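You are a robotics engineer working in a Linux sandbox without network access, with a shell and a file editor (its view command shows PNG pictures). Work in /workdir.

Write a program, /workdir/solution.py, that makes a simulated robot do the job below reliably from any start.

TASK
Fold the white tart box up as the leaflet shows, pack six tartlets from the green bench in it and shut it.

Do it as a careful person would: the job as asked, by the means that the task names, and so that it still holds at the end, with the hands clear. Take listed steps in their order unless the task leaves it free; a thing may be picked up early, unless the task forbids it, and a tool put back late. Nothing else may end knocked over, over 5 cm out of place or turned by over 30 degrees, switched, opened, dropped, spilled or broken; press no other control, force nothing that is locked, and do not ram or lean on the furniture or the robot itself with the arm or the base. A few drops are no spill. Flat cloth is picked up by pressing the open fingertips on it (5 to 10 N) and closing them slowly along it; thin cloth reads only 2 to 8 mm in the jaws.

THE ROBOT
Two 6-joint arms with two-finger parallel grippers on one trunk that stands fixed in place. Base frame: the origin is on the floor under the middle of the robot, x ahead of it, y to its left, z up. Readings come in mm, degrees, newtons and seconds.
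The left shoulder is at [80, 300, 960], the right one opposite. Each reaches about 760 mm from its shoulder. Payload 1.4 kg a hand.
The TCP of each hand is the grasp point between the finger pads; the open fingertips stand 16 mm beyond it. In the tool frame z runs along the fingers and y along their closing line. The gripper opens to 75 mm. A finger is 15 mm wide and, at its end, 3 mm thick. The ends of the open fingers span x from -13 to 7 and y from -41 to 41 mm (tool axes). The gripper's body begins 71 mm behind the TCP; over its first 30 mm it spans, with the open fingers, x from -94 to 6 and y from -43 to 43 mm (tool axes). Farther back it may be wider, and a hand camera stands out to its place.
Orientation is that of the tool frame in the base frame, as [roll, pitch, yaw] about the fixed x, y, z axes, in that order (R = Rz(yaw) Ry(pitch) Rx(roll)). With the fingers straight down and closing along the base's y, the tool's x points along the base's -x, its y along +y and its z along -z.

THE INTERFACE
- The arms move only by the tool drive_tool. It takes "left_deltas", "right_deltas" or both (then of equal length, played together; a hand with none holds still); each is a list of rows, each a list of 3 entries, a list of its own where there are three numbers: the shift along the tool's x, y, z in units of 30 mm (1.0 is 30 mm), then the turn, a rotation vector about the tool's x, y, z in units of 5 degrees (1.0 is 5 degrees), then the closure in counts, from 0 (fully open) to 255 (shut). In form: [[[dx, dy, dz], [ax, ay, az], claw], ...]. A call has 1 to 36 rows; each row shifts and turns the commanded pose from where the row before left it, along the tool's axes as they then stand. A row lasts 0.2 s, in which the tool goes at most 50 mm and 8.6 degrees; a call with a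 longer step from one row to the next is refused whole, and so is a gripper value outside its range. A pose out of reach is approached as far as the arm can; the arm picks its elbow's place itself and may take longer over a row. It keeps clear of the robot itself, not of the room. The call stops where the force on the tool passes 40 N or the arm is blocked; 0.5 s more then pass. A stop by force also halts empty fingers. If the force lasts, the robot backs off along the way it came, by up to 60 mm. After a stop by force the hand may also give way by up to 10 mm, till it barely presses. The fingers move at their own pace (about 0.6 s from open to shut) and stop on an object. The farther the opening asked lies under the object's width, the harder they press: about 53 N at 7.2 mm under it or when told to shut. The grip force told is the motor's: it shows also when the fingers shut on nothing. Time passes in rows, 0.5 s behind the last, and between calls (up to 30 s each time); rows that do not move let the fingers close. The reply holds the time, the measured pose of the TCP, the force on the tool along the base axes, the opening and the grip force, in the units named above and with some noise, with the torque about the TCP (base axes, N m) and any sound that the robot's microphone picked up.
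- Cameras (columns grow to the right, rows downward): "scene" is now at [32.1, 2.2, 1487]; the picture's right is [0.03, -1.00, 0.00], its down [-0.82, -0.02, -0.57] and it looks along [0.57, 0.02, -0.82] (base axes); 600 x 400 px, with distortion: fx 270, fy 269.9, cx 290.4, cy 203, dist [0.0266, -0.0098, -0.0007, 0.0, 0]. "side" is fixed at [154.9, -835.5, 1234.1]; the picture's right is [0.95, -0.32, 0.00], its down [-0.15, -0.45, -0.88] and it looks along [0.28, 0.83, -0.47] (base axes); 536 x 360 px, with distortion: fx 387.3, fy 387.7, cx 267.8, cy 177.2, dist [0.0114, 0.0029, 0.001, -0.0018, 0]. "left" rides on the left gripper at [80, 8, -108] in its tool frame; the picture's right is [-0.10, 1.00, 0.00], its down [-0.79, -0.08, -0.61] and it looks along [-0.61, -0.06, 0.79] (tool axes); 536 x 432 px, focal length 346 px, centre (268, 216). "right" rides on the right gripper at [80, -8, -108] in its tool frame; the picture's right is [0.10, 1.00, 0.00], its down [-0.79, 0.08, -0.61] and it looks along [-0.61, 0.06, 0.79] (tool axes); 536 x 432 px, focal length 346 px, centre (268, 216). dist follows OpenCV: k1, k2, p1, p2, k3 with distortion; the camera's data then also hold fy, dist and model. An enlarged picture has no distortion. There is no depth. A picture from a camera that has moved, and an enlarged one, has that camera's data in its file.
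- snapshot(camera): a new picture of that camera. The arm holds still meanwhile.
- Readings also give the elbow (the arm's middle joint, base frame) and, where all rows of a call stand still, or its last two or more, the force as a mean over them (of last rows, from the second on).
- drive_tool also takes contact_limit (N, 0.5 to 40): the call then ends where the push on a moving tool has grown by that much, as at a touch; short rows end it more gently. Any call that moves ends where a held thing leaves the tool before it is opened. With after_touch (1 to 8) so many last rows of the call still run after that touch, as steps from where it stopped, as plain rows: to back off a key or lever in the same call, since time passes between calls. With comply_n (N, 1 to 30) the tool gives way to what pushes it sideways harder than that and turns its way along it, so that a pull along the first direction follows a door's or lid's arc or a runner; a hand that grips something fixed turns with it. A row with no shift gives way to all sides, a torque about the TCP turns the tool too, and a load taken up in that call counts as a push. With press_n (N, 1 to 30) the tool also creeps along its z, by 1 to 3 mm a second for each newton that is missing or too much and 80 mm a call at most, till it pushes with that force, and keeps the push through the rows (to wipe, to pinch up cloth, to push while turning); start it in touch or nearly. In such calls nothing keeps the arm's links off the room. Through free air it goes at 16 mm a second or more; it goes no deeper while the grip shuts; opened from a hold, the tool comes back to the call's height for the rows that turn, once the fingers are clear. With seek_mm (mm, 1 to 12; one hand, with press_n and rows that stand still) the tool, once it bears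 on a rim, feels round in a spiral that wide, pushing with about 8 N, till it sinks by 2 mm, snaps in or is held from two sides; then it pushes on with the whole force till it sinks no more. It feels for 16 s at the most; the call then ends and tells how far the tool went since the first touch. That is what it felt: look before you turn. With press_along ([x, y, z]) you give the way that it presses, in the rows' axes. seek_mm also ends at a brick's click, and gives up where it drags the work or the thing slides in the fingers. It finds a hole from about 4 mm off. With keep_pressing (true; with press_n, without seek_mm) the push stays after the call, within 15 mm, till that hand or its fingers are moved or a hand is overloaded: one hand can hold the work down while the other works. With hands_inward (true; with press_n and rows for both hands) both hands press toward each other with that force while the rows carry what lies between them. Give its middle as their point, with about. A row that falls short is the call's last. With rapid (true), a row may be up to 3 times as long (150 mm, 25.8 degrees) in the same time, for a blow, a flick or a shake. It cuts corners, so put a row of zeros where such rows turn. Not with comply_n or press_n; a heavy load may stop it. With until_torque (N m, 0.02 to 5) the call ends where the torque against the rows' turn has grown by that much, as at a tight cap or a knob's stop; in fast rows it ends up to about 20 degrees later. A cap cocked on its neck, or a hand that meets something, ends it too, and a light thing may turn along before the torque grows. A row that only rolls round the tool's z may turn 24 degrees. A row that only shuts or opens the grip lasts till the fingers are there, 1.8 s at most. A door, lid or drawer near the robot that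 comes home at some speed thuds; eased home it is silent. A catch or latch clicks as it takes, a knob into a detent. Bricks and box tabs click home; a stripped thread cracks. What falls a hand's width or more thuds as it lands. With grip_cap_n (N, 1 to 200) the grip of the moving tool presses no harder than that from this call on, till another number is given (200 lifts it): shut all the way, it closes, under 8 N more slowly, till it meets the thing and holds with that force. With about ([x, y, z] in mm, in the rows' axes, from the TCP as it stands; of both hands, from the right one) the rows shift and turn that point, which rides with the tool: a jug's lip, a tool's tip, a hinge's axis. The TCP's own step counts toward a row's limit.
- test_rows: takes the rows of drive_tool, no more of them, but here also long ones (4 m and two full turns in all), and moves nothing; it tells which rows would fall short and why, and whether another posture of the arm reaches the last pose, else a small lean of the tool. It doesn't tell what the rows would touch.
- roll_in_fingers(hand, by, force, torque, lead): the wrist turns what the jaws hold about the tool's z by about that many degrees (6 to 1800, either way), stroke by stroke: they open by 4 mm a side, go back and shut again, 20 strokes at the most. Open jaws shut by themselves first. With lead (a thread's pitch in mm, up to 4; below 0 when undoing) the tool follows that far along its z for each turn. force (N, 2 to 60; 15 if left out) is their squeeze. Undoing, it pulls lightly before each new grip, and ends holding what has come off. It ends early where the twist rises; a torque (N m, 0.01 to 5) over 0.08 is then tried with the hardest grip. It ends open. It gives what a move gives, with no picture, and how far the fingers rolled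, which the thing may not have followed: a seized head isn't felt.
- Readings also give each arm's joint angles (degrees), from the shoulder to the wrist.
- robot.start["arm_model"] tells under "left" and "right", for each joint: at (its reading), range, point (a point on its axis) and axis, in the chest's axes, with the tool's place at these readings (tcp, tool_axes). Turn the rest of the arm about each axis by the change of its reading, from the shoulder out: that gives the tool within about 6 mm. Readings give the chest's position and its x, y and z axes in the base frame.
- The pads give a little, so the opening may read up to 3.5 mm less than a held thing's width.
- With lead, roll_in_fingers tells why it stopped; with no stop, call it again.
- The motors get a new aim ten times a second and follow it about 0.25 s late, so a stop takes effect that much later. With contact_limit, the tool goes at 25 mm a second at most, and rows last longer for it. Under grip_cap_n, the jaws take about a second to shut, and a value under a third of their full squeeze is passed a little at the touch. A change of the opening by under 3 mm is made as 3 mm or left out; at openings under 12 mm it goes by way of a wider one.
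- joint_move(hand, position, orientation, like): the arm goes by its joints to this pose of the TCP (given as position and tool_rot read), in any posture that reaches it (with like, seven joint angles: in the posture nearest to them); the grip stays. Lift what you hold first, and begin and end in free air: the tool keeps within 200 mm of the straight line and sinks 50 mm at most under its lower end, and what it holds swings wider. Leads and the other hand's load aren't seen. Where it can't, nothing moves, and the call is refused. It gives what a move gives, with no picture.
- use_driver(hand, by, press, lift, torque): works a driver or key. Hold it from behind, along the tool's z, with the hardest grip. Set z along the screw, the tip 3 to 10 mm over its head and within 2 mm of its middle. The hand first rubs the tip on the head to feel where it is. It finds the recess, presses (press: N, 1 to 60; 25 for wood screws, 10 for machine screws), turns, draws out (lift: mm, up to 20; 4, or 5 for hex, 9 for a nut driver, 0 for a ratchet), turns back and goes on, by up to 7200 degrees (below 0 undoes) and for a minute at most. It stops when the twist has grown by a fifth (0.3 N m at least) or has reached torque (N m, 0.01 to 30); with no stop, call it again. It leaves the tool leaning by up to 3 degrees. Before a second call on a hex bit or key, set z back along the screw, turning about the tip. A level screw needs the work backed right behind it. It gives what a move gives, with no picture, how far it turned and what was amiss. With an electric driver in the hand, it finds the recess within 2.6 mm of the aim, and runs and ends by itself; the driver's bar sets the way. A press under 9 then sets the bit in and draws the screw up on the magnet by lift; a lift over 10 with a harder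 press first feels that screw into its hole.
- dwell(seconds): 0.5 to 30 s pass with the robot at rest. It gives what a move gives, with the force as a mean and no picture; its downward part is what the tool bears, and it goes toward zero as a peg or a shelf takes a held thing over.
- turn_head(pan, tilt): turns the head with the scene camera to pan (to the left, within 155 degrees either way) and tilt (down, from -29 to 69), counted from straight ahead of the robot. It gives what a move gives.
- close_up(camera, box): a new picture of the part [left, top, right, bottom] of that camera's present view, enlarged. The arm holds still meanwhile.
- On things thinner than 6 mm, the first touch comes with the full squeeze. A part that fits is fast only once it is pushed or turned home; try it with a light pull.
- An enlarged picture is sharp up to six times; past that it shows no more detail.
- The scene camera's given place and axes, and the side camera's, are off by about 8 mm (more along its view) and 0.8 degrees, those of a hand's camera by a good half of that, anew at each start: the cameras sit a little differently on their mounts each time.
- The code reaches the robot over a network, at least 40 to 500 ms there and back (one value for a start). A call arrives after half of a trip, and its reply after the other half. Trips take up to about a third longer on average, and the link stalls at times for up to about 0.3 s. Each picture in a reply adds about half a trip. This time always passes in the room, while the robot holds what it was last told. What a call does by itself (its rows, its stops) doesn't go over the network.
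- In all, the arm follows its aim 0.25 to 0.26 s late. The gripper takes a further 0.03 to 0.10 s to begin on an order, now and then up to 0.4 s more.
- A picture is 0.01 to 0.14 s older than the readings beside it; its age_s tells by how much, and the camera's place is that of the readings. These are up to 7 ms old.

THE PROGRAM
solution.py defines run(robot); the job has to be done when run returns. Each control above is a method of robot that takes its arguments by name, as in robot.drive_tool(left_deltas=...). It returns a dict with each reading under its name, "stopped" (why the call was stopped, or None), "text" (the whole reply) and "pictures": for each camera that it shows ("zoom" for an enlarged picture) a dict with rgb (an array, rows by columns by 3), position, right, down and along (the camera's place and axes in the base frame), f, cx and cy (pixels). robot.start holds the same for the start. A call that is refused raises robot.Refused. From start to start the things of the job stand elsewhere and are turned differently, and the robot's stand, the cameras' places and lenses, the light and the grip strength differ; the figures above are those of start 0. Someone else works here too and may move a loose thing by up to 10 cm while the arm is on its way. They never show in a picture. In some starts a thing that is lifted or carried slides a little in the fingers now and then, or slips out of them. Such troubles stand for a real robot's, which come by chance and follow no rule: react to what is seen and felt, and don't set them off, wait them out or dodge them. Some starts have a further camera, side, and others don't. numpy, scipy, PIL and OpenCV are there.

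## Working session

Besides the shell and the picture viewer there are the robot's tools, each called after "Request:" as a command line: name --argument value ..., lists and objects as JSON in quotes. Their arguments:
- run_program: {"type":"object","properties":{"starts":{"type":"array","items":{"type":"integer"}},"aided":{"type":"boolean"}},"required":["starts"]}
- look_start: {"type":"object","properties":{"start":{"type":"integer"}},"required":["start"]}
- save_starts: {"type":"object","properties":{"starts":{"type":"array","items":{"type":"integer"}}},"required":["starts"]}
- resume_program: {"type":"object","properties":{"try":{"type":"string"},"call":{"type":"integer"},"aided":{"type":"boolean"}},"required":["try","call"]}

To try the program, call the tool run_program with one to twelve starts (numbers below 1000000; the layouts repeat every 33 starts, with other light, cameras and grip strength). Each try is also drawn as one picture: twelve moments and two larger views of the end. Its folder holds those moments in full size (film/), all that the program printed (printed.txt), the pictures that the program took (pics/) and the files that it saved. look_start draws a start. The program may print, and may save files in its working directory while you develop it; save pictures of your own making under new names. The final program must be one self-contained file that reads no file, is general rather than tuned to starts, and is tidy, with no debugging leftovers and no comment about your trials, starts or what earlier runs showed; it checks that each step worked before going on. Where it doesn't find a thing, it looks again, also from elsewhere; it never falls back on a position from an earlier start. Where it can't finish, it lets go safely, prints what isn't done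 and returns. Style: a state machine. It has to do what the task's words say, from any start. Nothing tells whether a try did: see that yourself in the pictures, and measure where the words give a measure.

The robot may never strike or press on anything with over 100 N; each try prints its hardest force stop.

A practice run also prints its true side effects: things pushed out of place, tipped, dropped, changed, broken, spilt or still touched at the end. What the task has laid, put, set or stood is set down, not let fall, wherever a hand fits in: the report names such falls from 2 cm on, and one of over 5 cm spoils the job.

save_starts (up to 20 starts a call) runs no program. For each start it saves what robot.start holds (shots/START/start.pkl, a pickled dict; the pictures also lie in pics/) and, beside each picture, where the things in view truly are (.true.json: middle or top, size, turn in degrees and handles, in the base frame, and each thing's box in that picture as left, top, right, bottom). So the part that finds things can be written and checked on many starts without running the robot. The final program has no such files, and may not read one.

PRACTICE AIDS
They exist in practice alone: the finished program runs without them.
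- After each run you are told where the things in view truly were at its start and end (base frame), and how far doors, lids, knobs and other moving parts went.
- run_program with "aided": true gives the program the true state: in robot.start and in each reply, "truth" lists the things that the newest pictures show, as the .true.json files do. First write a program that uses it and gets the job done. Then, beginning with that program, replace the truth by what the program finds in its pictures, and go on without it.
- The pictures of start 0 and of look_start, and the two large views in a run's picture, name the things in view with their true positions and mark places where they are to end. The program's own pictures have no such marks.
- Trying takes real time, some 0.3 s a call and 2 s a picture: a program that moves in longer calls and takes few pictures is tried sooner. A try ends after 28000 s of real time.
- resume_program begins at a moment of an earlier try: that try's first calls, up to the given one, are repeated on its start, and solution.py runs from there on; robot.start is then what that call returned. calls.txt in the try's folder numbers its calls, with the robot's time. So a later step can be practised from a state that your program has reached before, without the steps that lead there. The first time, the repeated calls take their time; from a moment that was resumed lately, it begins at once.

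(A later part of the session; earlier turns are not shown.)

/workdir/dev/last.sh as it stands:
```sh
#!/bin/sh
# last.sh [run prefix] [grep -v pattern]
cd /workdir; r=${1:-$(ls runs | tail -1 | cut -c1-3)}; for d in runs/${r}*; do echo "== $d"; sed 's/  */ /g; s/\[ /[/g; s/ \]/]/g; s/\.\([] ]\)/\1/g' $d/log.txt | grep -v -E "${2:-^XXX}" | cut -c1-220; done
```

Request:
run_program --starts '[1,2,3,4,5,7,8,9]' --aided true

```text
start 1: the program ran to its end; ended at 1416 s after 685 calls; force stops 1, the hardest at 138 N; side effects: none; picture: runs/090_start1/film.png
truly, at the start (base frame, mm): white tart box middle [448.0, -202.0, 751.0], turned 150.0 degrees; tartlet middle [623.0, 151.0, 760.0], turned 139.0 degrees; white tart box inside top [447.0, -204.0, 753.0], turned 150.0 degrees; tartlet middle [371.0, 73.0, 760.0], turned -89.0 degrees; tartlet middle [561.0, 40.0, 760.0], turned 91.0 degrees; tartlet middle [385.0, 154.0, 760.0], turned -71.0 degrees; tartlet middle [484.0, 44.0, 760.0], turned -24.0 degrees; tartlet middle [474.0, 154.0, 760.0], turned 26.0 degrees; white tart box right side middle [336.0, -138.0, 751.0], turned to 0.0 degrees (shut 90.0, open 0.0); white tart box right back ear middle [285.0, -228.0, 751.0], turned to 0.0 degrees (shut 90.0, open 0.0); white tart box right front ear middle [388.0, -47.0, 751.0], turned to -0.0 degrees (shut 90.0, open 0.0); white tart box back wall middle [396.0, -292.0, 751.0], turned to -0.0 degrees (shut 90.0, open 0.0); white tart box right lid wing middle [243.0, -322.0, 751.0], turned to 0.0 degrees (shut 90.0, open 0.0); white tart box front wall middle [499.0, -112.0, 751.0], turned to -0.0 degrees (shut 90.0, open 0.0); white tart box wall top middle [513.0, -88.0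, 751.0], turned to -0.0 degrees (shut 90.0, open 0.0); white tart box inner wall middle [526.0, -64.0, 751.0], turned to -0.0 degrees (shut 90.0, open 0.0)
truly, at the end (base frame, mm): white tart box middle [396.0, -156.0, 751.0], turned 171.0 degrees; tartlet middle [402.0, -128.0, 763.0], turned 34.0 degrees; white tart box inside top [395.0, -158.0, 753.0], turned 171.0 degrees; tartlet middle [338.0, -109.0, 763.0], turned 37.0 degrees; tartlet middle [450.0, -201.0, 763.0], turned -173.0 degrees; tartlet middle [393.0, -188.0, 763.0], turned -167.0 degrees; tartlet middle [458.0, -139.0, 763.0], turned 25.0 degrees; tartlet middle [335.0, -176.0, 763.0], turned 62.0 degrees; white tart box right back ear middle [308.0, -219.0, 776.0], turned to 89.4 degrees (shut 90.0, open 0.0); blue cooling block middle [325.0, 745.0, 785.0], turned 0.0 degrees; white tart box back wall middle [383.0, -235.0, 776.0], turned to 87.4 degrees (shut 90.0, open 0.0); forked post middle [370.0, -780.0, 793.0], turned -90.0 degrees; white tart box left back ear middle [459.0, -244.0, 776.0], turned to 89.5 degrees (shut 90.0, open 0.0); white tart box right lid wing middle [298.0, -144.0, 782.0], turned to 92.0 degrees (shut 90.0, open 0.0); white tart box lid middle [395.0, -163.0, 800.0], turned to 92.6 degrees (shut 90.0, open 0.0); white tart box right side middle [293.0, -139.0, 776.0], turned to 89.2 degrees (shut 90.0, open 0.0)
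truly, parts that move: white tart box right side turns from 90 (shut) to 0 (open) degrees: 0 at the start, 0 to 134.1 on the way, 89.2 at the end; white tart box right back ear turns from 90 (shut) to 0 (open) degrees: 0 at the start, -0.1 to 154.5 on the way, 89.4 at the end; white tart box right front ear turns from 90 (shut) to 0 (open) degrees: -0 at the start, -0.2 to 150 on the way, 89.6 at the end; white tart box back wall turns from 90 (shut) to 0 (open) degrees: -0 at the start, -0.6 to 90.6 on the way, 87.4 at the end; white tart box right lid wing turns from 90 (shut) to 0 (open) degrees: 0 at the start, -0.3 to 154.6 on the way, 92 at the end; white tart box front wall turns from 90 (shut) to 0 (open) degrees: -0 at the start, -1.3 to 90.7 on the way, 89.6 at the end; white tart box wall top turns from 90 (shut) to 0 (open) degrees: -0 at the start, -0.2 to 80.5 on the way, 75.1 at the end; white tart box inner wall turns from 90 (shut) to 0 (open) degrees: -0 at the start, -0 to 126.6 on the way, 103.8 at the end
Setback in folding the inner wall: stopped in row 4 (right hand): the force on the tool passed its limit at 138 N (the readings are from after the stop); the commanded pose is now the measured one
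Setback in folding the inner wall: the box cannot be made out
The box is folded, packed and shut.

start 2: the program ran to its end; ended at 589 s after 284 calls; force stops 0; side effects: none; picture: runs/090_start2/film.png
truly, at the start (base frame, mm): white tart box middle [498.0, -97.0, 751.0], turned 155.0 degrees; tartlet middle [509.0, 169.0, 760.0], turned 8.0 degrees; white tart box inside top [498.0, -98.0, 753.0], turned 155.0 degrees; tartlet middle [633.0, 124.0, 760.0], turned 95.0 degrees; tartlet middle [434.0, 290.0, 760.0], turned -71.0 degrees; tartlet middle [429.0, 132.0, 760.0], turned -114.0 degrees; tartlet middle [674.0, 217.0, 760.0], turned 90.0 degrees; tartlet middle [524.0, 272.0, 760.0], turned 36.0 degrees; white tart box right side middle [382.0, -43.0, 751.0], turned to 0.0 degrees (shut 90.0, open 0.0); white tart box right back ear middle [338.0, -137.0, 751.0], turned to 0.0 degrees (shut 90.0, open 0.0); white tart box right front ear middle [426.0, 52.0, 751.0], turned to -0.0 degrees (shut 90.0, open 0.0); white tart box right lid wing middle [305.0, -234.0, 751.0], turned to 0.0 degrees (shut 90.0, open 0.0); white tart box back wall middle [455.0, -191.0, 751.0], turned to -0.0 degrees (shut 90.0, open 0.0); white tart box front wall middle [542.0, -3.0, 751.0], turned to -0.0 degrees (shut 90.0, open 0.0); white tart box wall top middle [554.0, 23.0, 751.0], turned to -0.0 degrees (shut 90.0, open 0.0); white tart box lid middle [413.0, -280.0, 751.0], turned to -0.0 degrees (shut 90.0, open 0.0)
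truly, at the end (base frame, mm): white tart box middle [484.0, -27.0, 751.0], turned 172.0 degrees; tartlet middle [509.0, 169.0, 760.0], turned 8.0 degrees; white tart box inside top [484.0, -29.0, 753.0], turned 172.0 degrees; tartlet middle [633.0, 124.0, 760.0], turned 95.0 degrees; tartlet middle [434.0, 290.0, 760.0], turned -71.0 degrees; tartlet middle [429.0, 132.0, 760.0], turned -114.0 degrees; tartlet middle [674.0, 217.0, 760.0], turned 90.0 degrees; tartlet middle [524.0, 272.0, 760.0], turned 36.0 degrees; forked post middle [420.0, -680.0, 793.0], turned -90.0 degrees; white tart box lid flap middle [443.0, -320.0, 752.0], turned to 0.3 degrees (shut 90.0, open 0.0); white tart box right lid wing middle [338.0, -214.0, 752.0], turned to -0.0 degrees (shut 90.0, open 0.0); forked post middle [420.0, -750.0, 793.0], turned -90.0 degrees; apple ring middle [523.0, -656.0, 760.0], turned -90.0 degrees; white tart box lid middle [456.0, -227.0, 752.0], turned to -0.3 degrees (shut 90.0, open 0.0); apple ring middle [523.0, -744.0, 760.0], turned -90.0 degrees; white tart box right back ear middle [363.0, -114.0, 776.0], turned to -0.9 degrees (shut 90.0, open 0.0)
truly, parts that move: white tart box right side turns from 90 (shut) to 0 (open) degrees: 0 at the start, 0 to 137.9 on the way, 82.2 at the end; white tart box right back ear turns from 90 (shut) to 0 (open) degrees: 0 at the start, -5 to 0 on the way, -0.9 at the end; white tart box right front ear turns from 90 (shut) to 0 (open) degrees: -0 at the start, -4.9 to 149.1 on the way, 87.3 at the end; white tart box right lid wing turns from 90 (shut) to 0 (open) degrees: 0 at the start, 0 to 0 on the way, -0 at the end; white tart box back wall turns from 90 (shut) to 0 (open) degrees: -0 at the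 start, -1 to 1.1 on the way, 1.1 at the end; white tart box front wall turns from 90 (shut) to 0 (open) degrees: -0 at the start, -3.7 to 91 on the way, 52.1 at the end; white tart box wall top turns from 90 (shut) to 0 (open) degrees: -0 at the start, -0.1 to 54.6 on the way, 28.3 at the end; white tart box lid turns from 90 (shut) to 0 (open) degrees: -0 at the start, -0.3 to 0.1 on the way, -0.3 at the end
Setback in folding the far side: a row fell short
Setback in locking the front wall: no pose of the hand will do for the wall top
Setback in locking the front wall: stopped in row 9 (left hand): the held thing left the tool; the commanded pose is now the measured one
Setback in locking the front wall: the box cannot be made out
Setback in locking the front wall: the box cannot be made out
Setback in locking the front wall: the box cannot be made out

start 3: the program ran to its end; ended at 1437 s after 672 calls; force stops 0; side effects: none; picture: runs/090_start3/film.png
truly, at the start (base frame, mm): white tart box middle [481.0, -333.0, 751.0], turned 166.0 degrees; tartlet middle [402.0, -39.0, 760.0], turned -19.0 degrees; white tart box inside top [480.0, -335.0, 753.0], turned 166.0 degrees; tartlet middle [615.0, -25.0, 760.0], turned 70.0 degrees; tartlet middle [506.0, 59.0, 760.0], turned 91.0 degrees; tartlet middle [404.0, 90.0, 760.0], turned 53.0 degrees; tartlet middle [543.0, -107.0, 760.0], turned -107.0 degrees; tartlet middle [478.0, -26.0, 760.0], turned -9.0 degrees; white tart box right front ear middle [381.0, -201.0, 751.0], turned to -0.0 degrees (shut 90.0, open 0.0); white tart box right side middle [356.0, -303.0, 751.0], turned to 0.0 degrees (shut 90.0, open 0.0); white tart box front wall middle [505.0, -232.0,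 751.0], turned to -0.0 degrees (shut 90.0, open 0.0); white tart box wall top middle [512.0, -205.0, 751.0], turned to -0.0 degrees (shut 90.0, open 0.0); white tart box inner wall middle [518.0, -179.0, 751.0], turned to -0.0 degrees (shut 90.0, open 0.0); white tart box right back ear middle [332.0, -403.0, 751.0], turned to 0.0 degrees (shut 90.0, open 0.0); white tart box back wall middle [456.0, -434.0, 751.0], turned to -0.0 degrees (shut 90.0, open 0.0); white tart box left front ear middle [630.0, -262.0, 751.0], turned to -0.0 degrees (shut 90.0, open 0.0)
truly, at the end (base frame, mm): white tart box middle [407.0, -140.0, 751.0], turned 164.0 degrees; tartlet middle [397.0, -165.0, 763.0], turned 6.0 degrees; white tart box inside top [407.0, -141.0, 753.0], turned 164.0 degrees; tartlet middle [457.0, -186.0, 763.0], turned -170.0 degrees; tartlet middle [358.0, -95.0, 763.0], turned -28.0 degrees; tartlet middle [343.0, -156.0, 763.0], turned -71.0 degrees; tartlet middle [415.0, -115.0, 763.0], turned 91.0 degrees; tartlet middle [471.0, -133.0, 763.0], turned 116.0 degrees; blue cooling block middle [325.0, 645.0, 785.0], turned 0.0 degrees; white carrier base middle [120.0, 750.0, 805.0], turned 0.0 degrees; white tart box right back ear middle [313.0, -192.0, 776.0], turned to 89.4 degrees (shut 90.0, open 0.0); white tart box back wall middle [385.0, -217.0, 776.0], turned to 87.4 degrees (shut 90.0, open 0.0); green top plate middle [325.0, 795.0, 760.0], turned 0.0 degrees; white tart box left back ear middle [459.0, -234.0, 775.0], turned to 89.5 degrees (shut 90.0, open 0.0); white tart box lid middle [406.0, -147.0, 801.0], turned to 92.3 degrees (shut 90.0, open 0.0); white tart box right lid wing middle [311.0, -116.0, 782.0], turned to 91.2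 degrees (shut 90.0, open 0.0)
truly, parts that move: white tart box right front ear turns from 90 (shut) to 0 (open) degrees: -0 at the start, -4.3 to 149.2 on the way, 89.6 at the end; white tart box right side turns from 90 (shut) to 0 (open) degrees: 0 at the start, 0 to 137.5 on the way, 89.6 at the end; white tart box front wall turns from 90 (shut) to 0 (open) degrees: -0 at the start, -5.5 to 90.7 on the way, 89.6 at the end; white tart box wall top turns from 90 (shut) to 0 (open) degrees: -0 at the start, -0.1 to 80.8 on the way, 75.2 at the end; white tart box inner wall turns from 90 (shut) to 0 (open) degrees: -0 at the start, -0 to 125.3 on the way, 103.7 at the end; white tart box right back ear turns from 90 (shut) to 0 (open) degrees: 0 at the start, -4.4 to 153.7 on the way, 89.4 at the end; white tart box back wall turns from 90 (shut) to 0 (open) degrees: -0 at the start, -0.5 to 90.6 on the way, 87.4 at the end; white tart box left front ear turns from 90 (shut) to 0 (open) degrees: -0 at the start, -28.8 to 138.2 on the way, 89.6 at the end
The box is folded, packed and shut.

start 4: the program ran to its end; ended at 404 s after 210 calls; force stops 0; side effects: none; picture: runs/090_start4/film.png
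truly, at the start (base frame, mm): white tart box middle [515.0, -202.0, 751.0], turned 163.0 degrees; tartlet middle [428.0, 64.0, 760.0], turned -86.0 degrees; white tart box inside top [514.0, -204.0, 753.0], turned 163.0 degrees; tartlet middle [449.0, 178.0, 760.0], turned -37.0 degrees; tartlet middle [541.0, 63.0, 760.0], turned 5.0 degrees; tartlet middle [539.0, 182.0, 760.0], turned 37.0 degrees; tartlet middle [635.0, 71.0, 760.0], turned 66.0 degrees; tartlet middle [719.0, 111.0, 760.0], turned 80.0 degrees; white tart box right side middle [392.0, -165.0, 751.0], turned to 0.0 degrees (shut 90.0, open 0.0); white tart box right back ear middle [362.0, -264.0, 751.0], turned to 0.0 degrees (shut 90.0, open 0.0); white tart box right front ear middle [422.0, -65.0, 751.0], turned to -0.0 degrees (shut 90.0, open 0.0); white tart box back wall middle [485.0, -302.0, 751.0], turned to -0.0 degrees (shut 90.0, open 0.0); white tart box right lid wing middle [342.0, -365.0, 751.0], turned to 0.0 degrees (shut 90.0, open 0.0); white tart box front wall middle [545.0, -103.0, 751.0], turned to -0.0 degrees (shut 90.0, open 0.0); white tart box wall top middle [553.0, -76.0, 751.0], turned to -0.0 degrees (shut 90.0, open 0.0); white tart box inner wall middle [561.0, -50.0, 751.0], turned to -0.0 degrees (shut 90.0, open 0.0)
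truly, at the end (base frame, mm): white tart box middle [413.0, -220.0, 752.0], turned -180.0 degrees; tartlet middle [428.0, 64.0, 760.0], turned -86.0 degrees; white tart box inside top [413.0, -221.0, 753.0], turned -180.0 degrees; tartlet middle [449.0, 178.0, 760.0], turned -37.0 degrees; tartlet middle [541.0, 63.0, 760.0], turned 5.0 degrees; tartlet middle [539.0, 182.0, 760.0], turned 37.0 degrees; tartlet middle [635.0, 71.0, 760.0], turned 66.0 degrees; tartlet middle [719.0, 111.0, 760.0], turned 80.0 degrees; white tart box right lid wing middle [296.0, -426.0, 752.0], turned to 0.0 degrees (shut 90.0, open 0.0); white tart box right back ear middle [305.0, -323.0, 776.0], turned to -0.0 degrees (shut 90.0, open 0.0); white tart box lid flap middle [414.0, -516.0, 752.0], turned to 0.0 degrees (shut 90.0, open 0.0); white tart box lid middle [414.0, -422.0, 751.0], turned to 0.1 degrees (shut 90.0, open 0.0); white tart box back wall middle [414.0, -323.0, 752.0], turned to -0.1 degrees (shut 90.0, open 0.0); white tart box right side middle [304.0, -220.0, 776.0], turned to 78.8 degrees (shut 90.0, open 0.0); blue cooling block middle [375.0, 745.0, 785.0], turned 0.0 degrees; white tart box left lid wing middle [532.0, -425.0, 752.0], turned to 0.9 degrees (shut 90.0, open 0.0)
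truly, parts that move: white tart box right side turns from 90 (shut) to 0 (open) degrees: 0 at the start, 0 to 133.5 on the way, 78.8 at the end; white tart box right back ear turns from 90 (shut) to 0 (open) degrees: 0 at the start, 0 to 0 on the way, -0 at the end; white tart box right front ear turns from 90 (shut) to 0 (open) degrees: -0 at the start, -0.1 to -0 on the way, -0.1 at the end; white tart box back wall turns from 90 (shut) to 0 (open) degrees: -0 at the start, -0.5 to 0.1 on the way, -0.1 at the end; white tart box right lid wing turns from 90 (shut) to 0 (open) degrees: 0 at the start, 0 to 0 on the way, 0 at the end; white tart box front wall turns from 90 (shut) to 0 (open) degrees: -0 at the start, -0 to 0.5 on the way, 0.5 at the end; white tart box wall top turns from 90 (shut) to 0 (open) degrees: -0 at the start, -0 to -0 on the way, 0 at the end; white tart box inner wall turns from 90 (shut) to 0 (open) degrees: -0 at the start, -0 to -0 on the way, -0 at the end
Setback in folding the far side: there is no clear way for the hand
Setback in folding the far front ear: no pose of the hand will do for folding the far front ear
Setback in folding the far front ear: no pose of the hand will do for folding the far front ear
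Setback in folding the far front ear: no pose of the hand will do for folding the far front ear
Setback in folding the far front ear: no pose of the hand will do for folding the far front ear
Setback in folding the far front ear: no pose of the hand will do for folding the far front ear

start 5: the program ran to its end; ended at 1366 s after 659 calls; force stops 0; side effects: none; picture: runs/090_start5/film.png
truly, at the start (base frame, mm): white tart box middle [403.0, -221.0, 751.0], turned -167.0 degrees; tartlet middle [299.0, 14.0, 760.0], turned -63.0 degrees; white tart box inside top [404.0, -222.0, 753.0], turned -167.0 degrees; tartlet middle [409.0, 150.0, 760.0], turned 35.0 degrees; tartlet middle [420.0, 21.0, 760.0], turned -13.0 degrees; tartlet middle [513.0, 25.0, 760.0], turned 80.0 degrees; tartlet middle [320.0, 112.0, 760.0], turned -67.0 degrees; tartlet middle [596.0, 35.0, 760.0], turned 140.0 degrees; white tart box front wall middle [381.0, -119.0, 751.0], turned to -0.0 degrees (shut 90.0, open 0.0); white tart box wall top middle [374.0, -92.0, 751.0], turned to -0.0 degrees (shut 90.0, open 0.0); white tart box right front ear middle [255.0, -146.0, 751.0], turned to -0.0 degrees (shut 90.0, open 0.0); white tart box right side middle [278.0, -249.0, 751.0], turned to 0.0 degrees (shut 90.0, open 0.0); white tart box inner wall middle [369.0, -65.0, 751.0], turned to -0.0 degrees (shut 90.0, open 0.0); white tart box back wall middle [426.0, -322.0, 751.0], turned to -0.0 degrees (shut 90.0, open 0.0); white tart box left front ear middle [506.0, -90.0, 751.0], turned to -0.0 degrees (shut 90.0, open 0.0); white tart box left side middle [529.0, -192.0, 751.0], turned to 0.0 degrees (shut 90.0, open 0.0)
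truly, at the end (base frame, mm): white tart box middle [376.0, -211.0, 751.0], turned 148.0 degrees; tartlet middle [395.0, -186.0, 763.0], turned 72.0 degrees; white tart box inside top [375.0, -212.0, 753.0], turned 148.0 degrees; tartlet middle [473.0, -131.0, 772.0], turned -34.0 degrees; tartlet middle [312.0, -206.0, 763.0], turned -51.0 degrees; tartlet middle [362.0, -236.0, 763.0], turned -53.0 degrees; tartlet middle [410.0, -267.0, 763.0], turned -67.0 degrees; tartlet middle [343.0, -155.0, 763.0], turned -46.0 degrees; white tart box lid flap middle [253.0, -408.0, 893.0], turned to 57.1 degrees (shut 90.0, open 0.0); white tart box lid middle [283.0, -360.0, 828.0], turned to -0.5 degrees (shut 90.0, open 0.0); white tart box left lid wing middle [371.0, -404.0, 844.0], turned to 92.6 degrees (shut 90.0, open 0.0); white tart box right lid wing middle [204.0, -300.0, 845.0], turned to 91.4 degrees (shut 90.0, open 0.0); white tart box back wall middle [324.0, -294.0, 767.0], turned to 38.6 degrees (shut 90.0, open 0.0); blue cooling block middle [275.0, 695.0, 785.0], turned 0.0 degrees; white tart box left back ear middle [400.0, -315.0, 775.0], turned to 89.8 degrees (shut 90.0, open 0.0); white tart box right back ear middle [271.0, -234.0, 776.0], turned to 89.8 degrees (shut 90.0, open 0.0)
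truly, parts that move: white tart box front wall turns from 90 (shut) to 0 (open) degrees: -0 at the start, -2.6 to 90.9 on the way, 89.6 at the end; white tart box wall top turns from 90 (shut) to 0 (open) degrees: -0 at the start, -0.1 to 82.1 on the way, 76.8 at the end; white tart box right front ear turns from 90 (shut) to 0 (open) degrees: -0 at the start, -9.7 to 149.4 on the way, 89.6 at the end; white tart box right side turns from 90 (shut) to 0 (open) degrees: 0 at the start, 0 to 140.7 on the way, 89.2 at the end; white tart box inner wall turns from 90 (shut) to 0 (open) degrees: -0 at the start, -0 to 124.6 on the way, 102.2 at the end; white tart box back wall turns from 90 (shut) to 0 (open) degrees: -0 at the start, -1.2 to 90.4 on the way, 38.6 at the end; white tart box left front ear turns from 90 (shut) to 0 (open) degrees: -0 at the start, -25.1 to 149.2 on the way, 89.6 at the end; white tart box left side turns from 90 (shut) to 0 (open) degrees: 0 at the start, 0 to 146.8 on the way, 91.5 at the end
Setback in packing the six tartlets: no hand can bring another tartlet to the box
Setback in packing the six tartlets: no hand can bring another tartlet to the box
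Setback in packing the six tartlets: no hand can bring another tartlet to the box
Setback in packing the six tartlets: no hand can bring another tartlet to the box
Setback in packing the six tartlets: no hand can bring another tartlet to the box
Setback in packing the six tartlets: no hand can bring another tartlet to the box

start 7: the program ran to its end; ended at 1355 s after 594 calls; force stops 0; side effects: none; picture: runs/090_start7/film.png
truly, at the start (base frame, mm): white tart box middle [451.0, -178.0, 751.0], turned 173.0 degrees; tartlet middle [392.0, 79.0, 760.0], turned -86.0 degrees; white tart box inside top [451.0, -179.0, 753.0], turned 173.0 degrees; tartlet middle [586.0, 162.0, 760.0], turned 109.0 degrees; tartlet middle [479.0, 58.0, 760.0], turned -22.0 degrees; tartlet middle [635.0, 66.0, 760.0], turned 97.0 degrees; tartlet middle [481.0, 143.0, 760.0], turned 34.0 degrees; tartlet middle [392.0, 176.0, 760.0], turned -58.0 degrees; white tart box right front ear middle [337.0, -57.0, 751.0], turned to -0.0 degrees (shut 90.0, open 0.0); white tart box right side middle [324.0, -161.0, 751.0], turned to 0.0 degrees (shut 90.0, open 0.0); white tart box front wall middle [464.0, -75.0, 751.0], turned to -0.0 degrees (shut 90.0, open 0.0); white tart box wall top middle [468.0, -47.0, 751.0], turned to -0.0 degrees (shut 90.0, open 0.0); white tart box right back ear middle [311.0, -264.0, 751.0], turned to 0.0 degrees (shut 90.0, open 0.0); white tart box inner wall middle [472.0, -20.0, 751.0], turned to -0.0 degrees (shut 90.0, open 0.0); white tart box back wall middle [438.0, -280.0, 751.0], turned to -0.0 degrees (shut 90.0, open 0.0); white tart box right lid wing middle [308.0, -366.0, 751.0], turned to 0.0 degrees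 (shut 90.0, open 0.0)
truly, at the end (base frame, mm): white tart box middle [421.0, -166.0, 751.0], turned 158.0 degrees; tartlet middle [462.0, -219.0, 763.0], turned -170.0 degrees; white tart box inside top [420.0, -168.0, 753.0], turned 158.0 degrees; tartlet middle [408.0, -195.0, 763.0], turned 154.0 degrees; tartlet middle [432.0, -141.0, 763.0], turned -46.0 degrees; tartlet middle [356.0, -174.0, 763.0], turned -48.0 degrees; tartlet middle [374.0, -112.0, 763.0], turned 139.0 degrees; tartlet middle [512.0, -150.0, 775.0], turned -12.0 degrees; white tart box left front ear middle [519.0, -125.0, 776.0], turned to 89.6 degrees (shut 90.0, open 0.0); white tart box left side middle [517.0, -206.0, 776.0], turned to 90.3 degrees (shut 90.0, open 0.0); white tart box wall top middle [450.0, -96.0, 801.0], turned to 76.5 degrees (shut 90.0, open 0.0); white tart box inner wall middle [448.0, -100.0, 778.0], turned to 102.4 degrees (shut 90.0, open 0.0); white tart box front wall middle [451.0, -93.0, 776.0], turned to 89.6 degrees (shut 90.0, open 0.0); white tart box left back ear middle [463.0, -266.0, 776.0], turned to 89.5 degrees (shut 90.0, open 0.0); white tart box right front ear middle [380.0, -67.0, 777.0], turned to 89.6 degrees (shut 90.0, open 0.0); white tart box back wall middle [383.0, -258.0, 766.0], turned to 35.8 degrees (shut 90.0, open 0.0)
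truly, parts that move: white tart box right front ear turns from 90 (shut) to 0 (open) degrees: -0 at the start, -4 to 149.6 on the way, 89.6 at the end; white tart box right side turns from 90 (shut) to 0 (open) degrees: 0 at the start, 0 to 137.3 on the way, 88.9 at the end; white tart box front wall turns from 90 (shut) to 0 (open) degrees: -0 at the start, -5 to 90.7 on the way, 89.6 at the end; white tart box wall top turns from 90 (shut) to 0 (open) degrees: -0 at the start, -0.2 to 81.7 on the way, 76.5 at the end; white tart box right back ear turns from 90 (shut) to 0 (open) degrees: 0 at the start, -4.1 to 153.9 on the way, 89 at the end; white tart box inner wall turns from 90 (shut) to 0 (open) degrees: -0 at the start, -0 to 125.5 on the way, 102.4 at the end; white tart box back wall turns from 90 (shut) to 0 (open) degrees: -0 at the start, -0.3 to 88.4 on the way, 35.8 at the end; white tart box right lid wing turns from 90 (shut) to 0 (open) degrees: 0 at the start, 0 to 154.2 on the way, 91.6 at the end
Setback in packing the six tartlets: stopped in row 9 (left hand): the held thing left the tool; the commanded pose is now the measured one
Setback in packing the six tartlets: the jaws did not close on the tartlet
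Setback in packing the six tartlets: the tartlet is not where it was
Setback in packing the six tartlets: the tartlet is not where it was
Setback in packing the six tartlets: the tartlet is not where it was
Setback in packing the six tartlets: the tartlet is not where it was

start 8: the program ran to its end; ended at 1807 s after 720 calls; force stops 0; side effects: none; picture: runs/090_start8/film.png
truly, at the start (base frame, mm): white tart box middle [431.0, -85.0, 751.0], turned -175.0 degrees; tartlet middle [410.0, 164.0, 760.0], turned -93.0 degrees; white tart box inside top [432.0, -87.0, 753.0], turned -175.0 degrees; tartlet middle [369.0, 243.0, 760.0], turned -29.0 degrees; tartlet middle [496.0, 162.0, 760.0], turned -4.0 degrees; tartlet middle [609.0, 134.0, 760.0], turned 52.0 degrees; tartlet middle [622.0, 251.0, 760.0], turned 101.0 degrees; tartlet middle [453.0, 249.0, 760.0], turned 42.0 degrees; white tart box right side middle [303.0, -96.0, 751.0], turned to 0.0 degrees (shut 90.0, open 0.0); white tart box right back ear middle [312.0, -199.0, 751.0], turned to 0.0 degrees (shut 90.0, open 0.0); white tart box right front ear middle [294.0, 8.0, 751.0], turned to -0.0 degrees (shut 90.0, open 0.0); white tart box front wall middle [422.0, 18.0, 751.0], turned to -0.0 degrees (shut 90.0, open 0.0); white tart box back wall middle [441.0, -188.0, 751.0], turned to -0.0 degrees (shut 90.0, open 0.0); white tart box wall top middle [420.0, 46.0, 751.0], turned to -0.0 degrees (shut 90.0, open 0.0); white tart box inner wall middle [417.0, 73.0, 751.0], turned to -0.0 degrees (shut 90.0, open 0.0); white tart box right lid wing middle [332.0, -300.0, 751.0], turned to 0.0 degrees (shut 90.0, open 0.0)
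truly, at the end (base frame, mm): white tart box middle [410.0, -148.0, 751.0], turned 168.0 degrees; tartlet middle [402.0, -176.0, 763.0], turned -42.0 degrees; white tart box inside top [410.0, -149.0, 753.0], turned 168.0 degrees; tartlet middle [461.0, -191.0, 763.0], turned 162.0 degrees; tartlet middle [357.0, -118.0, 763.0], turned -2.0 degrees; tartlet middle [412.0, -128.0, 763.0], turned -55.0 degrees; tartlet middle [339.0, -163.0, 763.0], turned 56.0 degrees; tartlet middle [468.0, -143.0, 763.0], turned 10.0 degrees; forked post middle [370.0, -680.0, 793.0], turned -90.0 degrees; white tart box lid middle [388.0, -250.0, 861.0], turned to 49.4 degrees (shut 90.0, open 0.0); white tart box right lid wing middle [294.0, -210.0, 862.0], turned to 90.0 degrees (shut 90.0, open 0.0); white tart box lid flap middle [393.0, -226.0, 946.0], turned to 47.9 degrees (shut 90.0, open 0.0); white tart box back wall middle [390.0, -242.0, 769.0], turned to 46.8 degrees (shut 90.0, open 0.0); white tart box right back ear middle [317.0, -206.0, 778.0], turned to 89.3 degrees (shut 90.0, open 0.0); forked post middle [370.0, -750.0, 793.0], turned -90.0 degrees; apple ring middle [473.0, -656.0, 760.0], turned -90.0 degrees
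truly, parts that move: white tart box right side turns from 90 (shut) to 0 (open) degrees: 0 at the start, 0 to 137.7 on the way, 85.5 at the end; white tart box right back ear turns from 90 (shut) to 0 (open) degrees: 0 at the start, -4.8 to 154.3 on the way, 89.3 at the end; white tart box right front ear turns from 90 (shut) to 0 (open) degrees: -0 at the start, -4.6 to 149.6 on the way, 86.5 at the end; white tart box front wall turns from 90 (shut) to 0 (open) degrees: -0 at the start, -6.4 to 90.7 on the way, 52.6 at the end; white tart box back wall turns from 90 (shut) to 0 (open) degrees: -0 at the start, -1.3 to 90.6 on the way, 46.8 at the end; white tart box wall top turns from 90 (shut) to 0 (open) degrees: -0 at the start, -0.2 to 79.5 on the way, 44.3 at the end; white tart box inner wall turns from 90 (shut) to 0 (open) degrees: -0 at the start, -0 to 125.2 on the way, 71.6 at the end; white tart box right lid wing turns from 90 (shut) to 0 (open) degrees: 0 at the start, -0.2 to 154.1 on the way, 90 at the end
Setback in locking the front wall: a row fell short
Setback in shutting the box: the box cannot be made out
Setback in shutting the box: the box cannot be made out
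Setback in shutting the box: the box cannot be made out
Not done: shutting the box

start 9: the program ran to its end; ended at 1685 s after 784 calls; force stops 0; side effects: tartlet is still touched; picture: runs/090_start9/film.png
truly, at the start (base frame, mm): white tart box middle [452.0, -283.0, 751.0], turned -173.0 degrees; tartlet middle [382.0, 63.0, 760.0], turned -44.0 degrees; white tart box inside top [452.0, -285.0, 753.0], turned -173.0 degrees; tartlet middle [598.0, -58.0, 760.0], turned 65.0 degrees; tartlet middle [479.0, -25.0, 760.0], turned 4.0 degrees; tartlet middle [388.0, -32.0, 760.0], turned -104.0 degrees; tartlet middle [485.0, 54.0, 760.0], turned 42.0 degrees; tartlet middle [569.0, 34.0, 760.0], turned 137.0 degrees; white tart box right front ear middle [312.0, -194.0, 751.0], turned to -0.0 degrees (shut 90.0, open 0.0); white tart box right side middle [324.0, -298.0, 751.0], turned to 0.0 degrees (shut 90.0, open 0.0); white tart box front wall middle [440.0, -180.0, 751.0], turned to -0.0 degrees (shut 90.0, open 0.0); white tart box right back ear middle [336.0, -401.0, 751.0], turned to 0.0 degrees (shut 90.0, open 0.0); white tart box wall top middle [437.0, -152.0, 751.0], turned to -0.0 degrees (shut 90.0, open 0.0); white tart box inner wall middle [434.0, -125.0, 751.0], turned to -0.0 degrees (shut 90.0, open 0.0); white tart box back wall middle [464.0, -386.0, 751.0], turned to -0.0 degrees (shut 90.0, open 0.0); white tart box right lid wing middle [358.0, -501.0, 751.0], turned to 0.0 degrees (shut 90.0, open 0.0)
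truly, at the end (base frame, mm): white tart box middle [365.0, -83.0, 751.0], turned 152.0 degrees; tartlet middle [406.0, -147.0, 763.0], turned 36.0 degrees; white tart box inside top [364.0, -85.0, 753.0], turned 152.0 degrees; tartlet middle [356.0, -119.0, 763.0], turned -8.0 degrees; tartlet middle [383.0, -69.0, 763.0], turned 179.0 degrees; tartlet middle [301.0, -98.0, 762.0], turned -122.0 degrees; tartlet middle [438.0, -88.0, 763.0], turned 24.0 degrees; tartlet middle [319.0, -6.0, 761.0], turned -176.0 degrees; white tart box right side middle [273.0, -34.0, 776.0], turned to 88.5 degrees (shut 90.0, open 0.0); white tart box right front ear middle [335.0, 19.0, 777.0], turned to 89.7 degrees (shut 90.0, open 0.0); white tart box inner wall middle [399.0, -20.0, 778.0], turned to 102.2 degrees (shut 90.0, open 0.0); white tart box wall top middle [401.0, -17.0, 801.0], turned to 76.7 degrees (shut 90.0, open 0.0); white tart box front wall middle [403.0, -14.0, 776.0], turned to 89.6 degrees (shut 90.0, open 0.0); white tart box right back ear middle [261.0, -114.0, 777.0], turned to 89.2 degrees (shut 90.0, open 0.0); white tart box back wall middle [318.0, -171.0, 765.0], turned to 32.6 degrees (shut 90.0, open 0.0); white tart box left front ear middle [467.0, -52.0, 776.0], turned to 89.6 degrees (shut 90.0, open 0.0)
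truly, parts that move: white tart box right front ear turns from 90 (shut) to 0 (open) degrees: -0 at the start, -0.4 to 149.1 on the way, 89.7 at the end; white tart box right side turns from 90 (shut) to 0 (open) degrees: 0 at the start, 0 to 134.5 on the way, 88.5 at the end; white tart box front wall turns from 90 (shut) to 0 (open) degrees: -0 at the start, -6.5 to 90.6 on the way, 89.6 at the end; white tart box right back ear turns from 90 (shut) to 0 (open) degrees: 0 at the start, -0.5 to 153.9 on the way, 89.2 at the end; white tart box wall top turns from 90 (shut) to 0 (open) degrees: -0 at the start, -0.3 to 82.5 on the way, 76.7 at the end; white tart box inner wall turns from 90 (shut) to 0 (open) degrees: -0 at the start, -0 to 126.1 on the way, 102.2 at the end; white tart box back wall turns from 90 (shut) to 0 (open) degrees: -0 at the start, -1.3 to 84.9 on the way, 32.6 at the end; white tart box right lid wing turns from 90 (shut) to 0 (open) degrees: 0 at the start, 0 to 154.2 on the way, 92.2 at the end
Setback in locking the front wall: a row fell short
Setback in packing the six tartlets: stopped in row 6 (right hand): the held thing left the tool; the commanded pose is now the measured one
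Setback in packing the six tartlets: the jaws did not close on the tartlet
Setback in packing the six tartlets: the tartlet slipped out
Setback in packing the six tartlets: the jaws did not close on the tartlet
Setback in packing the six tartlets: the jaws did not close on the tartlet
```

```bash
cd /workdir; for d in runs/09*; do [ $d = runs/089_start6 ] && continue; echo "== $d"; grep -E "SETBACK|FAILED" $d/log.txt | cut -c1-200; grep "^@" $d/log.txt | tail -1; done
```

```text
== runs/090_start1
SETBACK stopped in row 4 (right hand): the force on the tool passed its limit at 138 N (the readings are from after th ['start_inner_wall:1398', 'prise:1275'] box[ 291. -242.] y159 t0 iw=0
SETBACK the box cannot be made out ['observe:1886', 'look:1079'] box[ 297. -242.] y160 t1 iw=0
@685 shutting the box t=1415/1536
== runs/090_start2
SETBACK a row fell short ['raise_side:1331', 'let_go:1139'] box[ 417. -209.] y181 t0 fbe=-13 fs=85 ffe=-13
SETBACK no pose of the hand will do for the wall top ['roll_front:1461', 'lock_front:1477', 'best:522'] box[ 415. -205.] y180 t1 fw=91 wt=53 iw=124
SETBACK stopped in row 9 (left hand): the held thing left the tool; the commanded pose is now the measured one ['park:903', 'reach:894', 'travel:784'] box[484. -27.] y172 t0 fw=52 wt=28 iw=73
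SETBACK the box cannot be made out ['observe:1886', 'look:1079'] box[484. -27.] y172 t0 fw=52 wt=28 iw=73
SETBACK the box cannot be made out ['observe:1886', 'look:1079'] box[484. -27.] y172 t0 fw=52 wt=28 iw=73
SETBACK the box cannot be made out ['observe:1886', 'look:1079'] box[484. -27.] y172 t0 fw=52 wt=28 iw=73
FAILED SystemExit('patience') ['trouble:1982']
@268 squeezed t=557/521
== runs/090_start3
@672 shutting the box t=1435/1521
== runs/090_start4
SETBACK there is no clear way for the hand ['park:903', 'reach:894', 'travel:785'] box[ 413. -220.] y180 t0 ffe=-14 fs=84 fbe=-14
SETBACK no pose of the hand will do for folding the far front ear ['fold_front_ear:1378', 'plan_ear:1351', 'best:522'] box[ 413. -220.] y180 t0 
SETBACK no pose of the hand will do for folding the far front ear ['fold_front_ear:1378', 'plan_ear:1351', 'best:522'] box[ 413. -220.] y180 t0 
SETBACK no pose of the hand will do for folding the far front ear ['fold_front_ear:1378', 'plan_ear:1351', 'best:522'] box[ 413. -220.] y180 t0 
SETBACK no pose of the hand will do for folding the far front ear ['fold_front_ear:1378', 'plan_ear:1351', 'best:522'] box[ 413. -220.] y180 t0 
SETBACK no pose of the hand will do for folding the far front ear ['fold_front_ear:1378', 'plan_ear:1351', 'best:522'] box[ 413. -220.] y180 t0 
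FAILED SystemExit('patience') ['trouble:1982']
@202 folding the far side t=401/394
== runs/090_start5
SETBACK no hand can bring another tartlet to the box ['pack:1769'] box[ 376. -211.] y148 t0 
SETBACK no hand can bring another tartlet to the box ['pack:1769'] box[ 376. -211.] y148 t0 
SETBACK no hand can bring another tartlet to the box ['pack:1769'] box[ 376. -211.] y148 t0 
SETBACK no hand can bring another tartlet to the box ['pack:1769'] box[ 376. -211.] y148 t0 
SETBACK no hand can bring another tartlet to the box ['pack:1769'] box[ 376. -211.] y148 t0 
SETBACK no hand can bring another tartlet to the box ['pack:1769'] box[ 376. -211.] y148 t0 
FAILED SystemExit('patience') ['trouble:1982']
@505 folding the flap t=1088/1180
== runs/090_start7
SETBACK stopped in row 9 (left hand): the held thing left the tool; the commanded pose is now the measured one ['pack:1768', 'transfer:1737', 'lower:1710'] box[ 391. -176.] y159 t0 
SETBACK the jaws did not close on the tartlet ['pack:1768', 'transfer:1727'] box[ 421. -166.] y158 t0 
SETBACK the tartlet is not where it was ['pack:1768', 'transfer:1720', 'sight_tartlet:1697'] box[ 421. -166.] y158 t0 
SETBACK the tartlet is not where it was ['pack:1768', 'transfer:1720', 'sight_tartlet:1697'] box[ 421. -166.] y158 t0 
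SETBACK the tartlet is not where it was ['pack:1768', 'transfer:1720', 'sight_tartlet:1697'] box[ 421. -166.] y158 t0 
SETBACK the tartlet is not where it was ['pack:1768', 'transfer:1720', 'sight_tartlet:1697'] box[ 421. -166.] y158 t0 
FAILED SystemExit('patience') ['trouble:1982']
@407 folding the flap t=970/1060
== runs/090_start8
SETBACK a row fell short ['roll_front:1461', 'lock_front:1490'] box[ 385. -209.] y185 t0 fw=90 wt=64 iw=115
SETBACK the box cannot be made out ['observe:1886', 'look:1079'] box[ 410. -148.] y168 t0 
SETBACK the box cannot be made out ['observe:1886', 'look:1079'] box[ 410. -148.] y168 t0 
SETBACK the box cannot be made out ['observe:1886', 'look:1079'] box[ 410. -148.] y168 t0 
@669 lid t=1706/1734
== runs/090_start9
SETBACK a row fell short ['roll_front:1449', 'track:722'] box[ 374. -208.] y181 t0 fw=90 wt=27 iw=72
SETBACK stopped in row 6 (right hand): the held thing left the tool; the commanded pose is now the measured one ['pack:1768', 'transfer:1724'] box[ 388. -157.] y168 t0 
SETBACK the jaws did not close on the tartlet ['pack:1768', 'transfer:1727'] box[ 373. -138.] y165 t0 
SETBACK the tartlet slipped out ['pack:1768', 'transfer:1733'] box[ 370. -129.] y158 t0 
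SETBACK the jaws did not close on the tartlet ['pack:1768', 'transfer:1727'] box[ 359. -101.] y156 t0 
SETBACK the jaws did not close on the tartlet ['pack:1768', 'transfer:1727'] box[365. -83.] y152 t0 
FAILED SystemExit('patience') ['trouble:1982']
@541 folding the flap t=1187/1242
```

```bash
cd /workdir; dev/last.sh 090_start1 | awk '/@.*near front ear/{f=1} f{print} /@.*inner wall/{if(f)exit}'; grep -n "138" runs/090_start1/calls.txt | head -3 | cut -c1-200; sed -n 1275p solution.py
```

```text
@235 folding the near front ear t=478/478
prise wall top 0.3 (0, 15, 1) 55
 conf237 0.30 [373 -212] 179 e [1 0 0] 
 > held r tips [1 -185 -2] [1 -134 -0] err [2 -5 2] F [4 3 26] w 52.0 g 12 box[375 -208] y179 t0 iw=0
 !! stopped in row 4 (right hand): the force on the tool passed its limit at 138 N (the readings are from after the stop); the commanded pose is now the m
 ~moved [-84 -34] drive_tool ['start_inner_wall:1398', 'prise:1275']
SETBACK stopped in row 4 (right hand): the force on the tool passed its limit at 138 N (the readings are from after th ['start_inner_wall:1398', 'prise:1275'] box[291 -242] y159 t0 iw=0
 look249 -0.14 [343 -217] 181 e [49 24 21] iw=32(0) ns=79(85) nbe=-0(11)
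 look250 0.24 [295 -240] 159 e [1 1 -1] iw=2(0) nbe=-0(11)
SETBACK the box cannot be made out ['observe:1886', 'look:1079'] box[297 -242] y160 t1 iw=0
 look251 -0.17 [355 -213] 183 e [62 29 23] iw=36(0) ns=79(85) nbe=-0(11)
 look252 0.25 [295 -240] 159 e [1 1 -1] iw=2(0) nbe=-0(11)
grip right ('far side', 0, 20, -1) 11.4
 conf255 0.25 [295 -240] 159 e [1 1 -1] nbe=-0(11)
 > pinch r tips [-104 -2 30] err [2 0 -1] F [1 -0 4] w 2.0 g 51 box[295 -244] y159 t6 
 ~moved [69 22] drive_tool ['start_inner_wall:1397', 'bring:1215', 'carry:1205']
 look265 0.37 [362 -221] 179 e [0 0 0] nbe=1(8)
prise wall top 0.0 (0, 15, 1) 55
 conf268 0.26 [363 -222] 179 e [1 -0 0] nbe=2(8)
 > held r tips [6 -184 -3] [5 -130 -0] err [5 -2 2] F [2 2 27] w 53.8 g 9 box[365 -217] y179 t0 iw=-0
 > tilted r tips [5 -159 36] [6 -134 1] err [7 -2 -2] F [-2 -3 16] w 42.8 g 6 box[364 -219] y179 t0 iw=49
 look279 0.39 [362 -219] 179 e [0 0 -0] iw=18(20) nbe=2(8)
@280 folding the inner wall t=566/562
138:138 251.5 s drive_tool
659:659 1380.7 s drive_tool
660:660 1381.9 s drive_tool
            self.move(arm, [(shift(z=-3) @ crease @ astride(k, inner, held, *choice), 0, -np.interp(k, [20, 45], forces) * UP)
```

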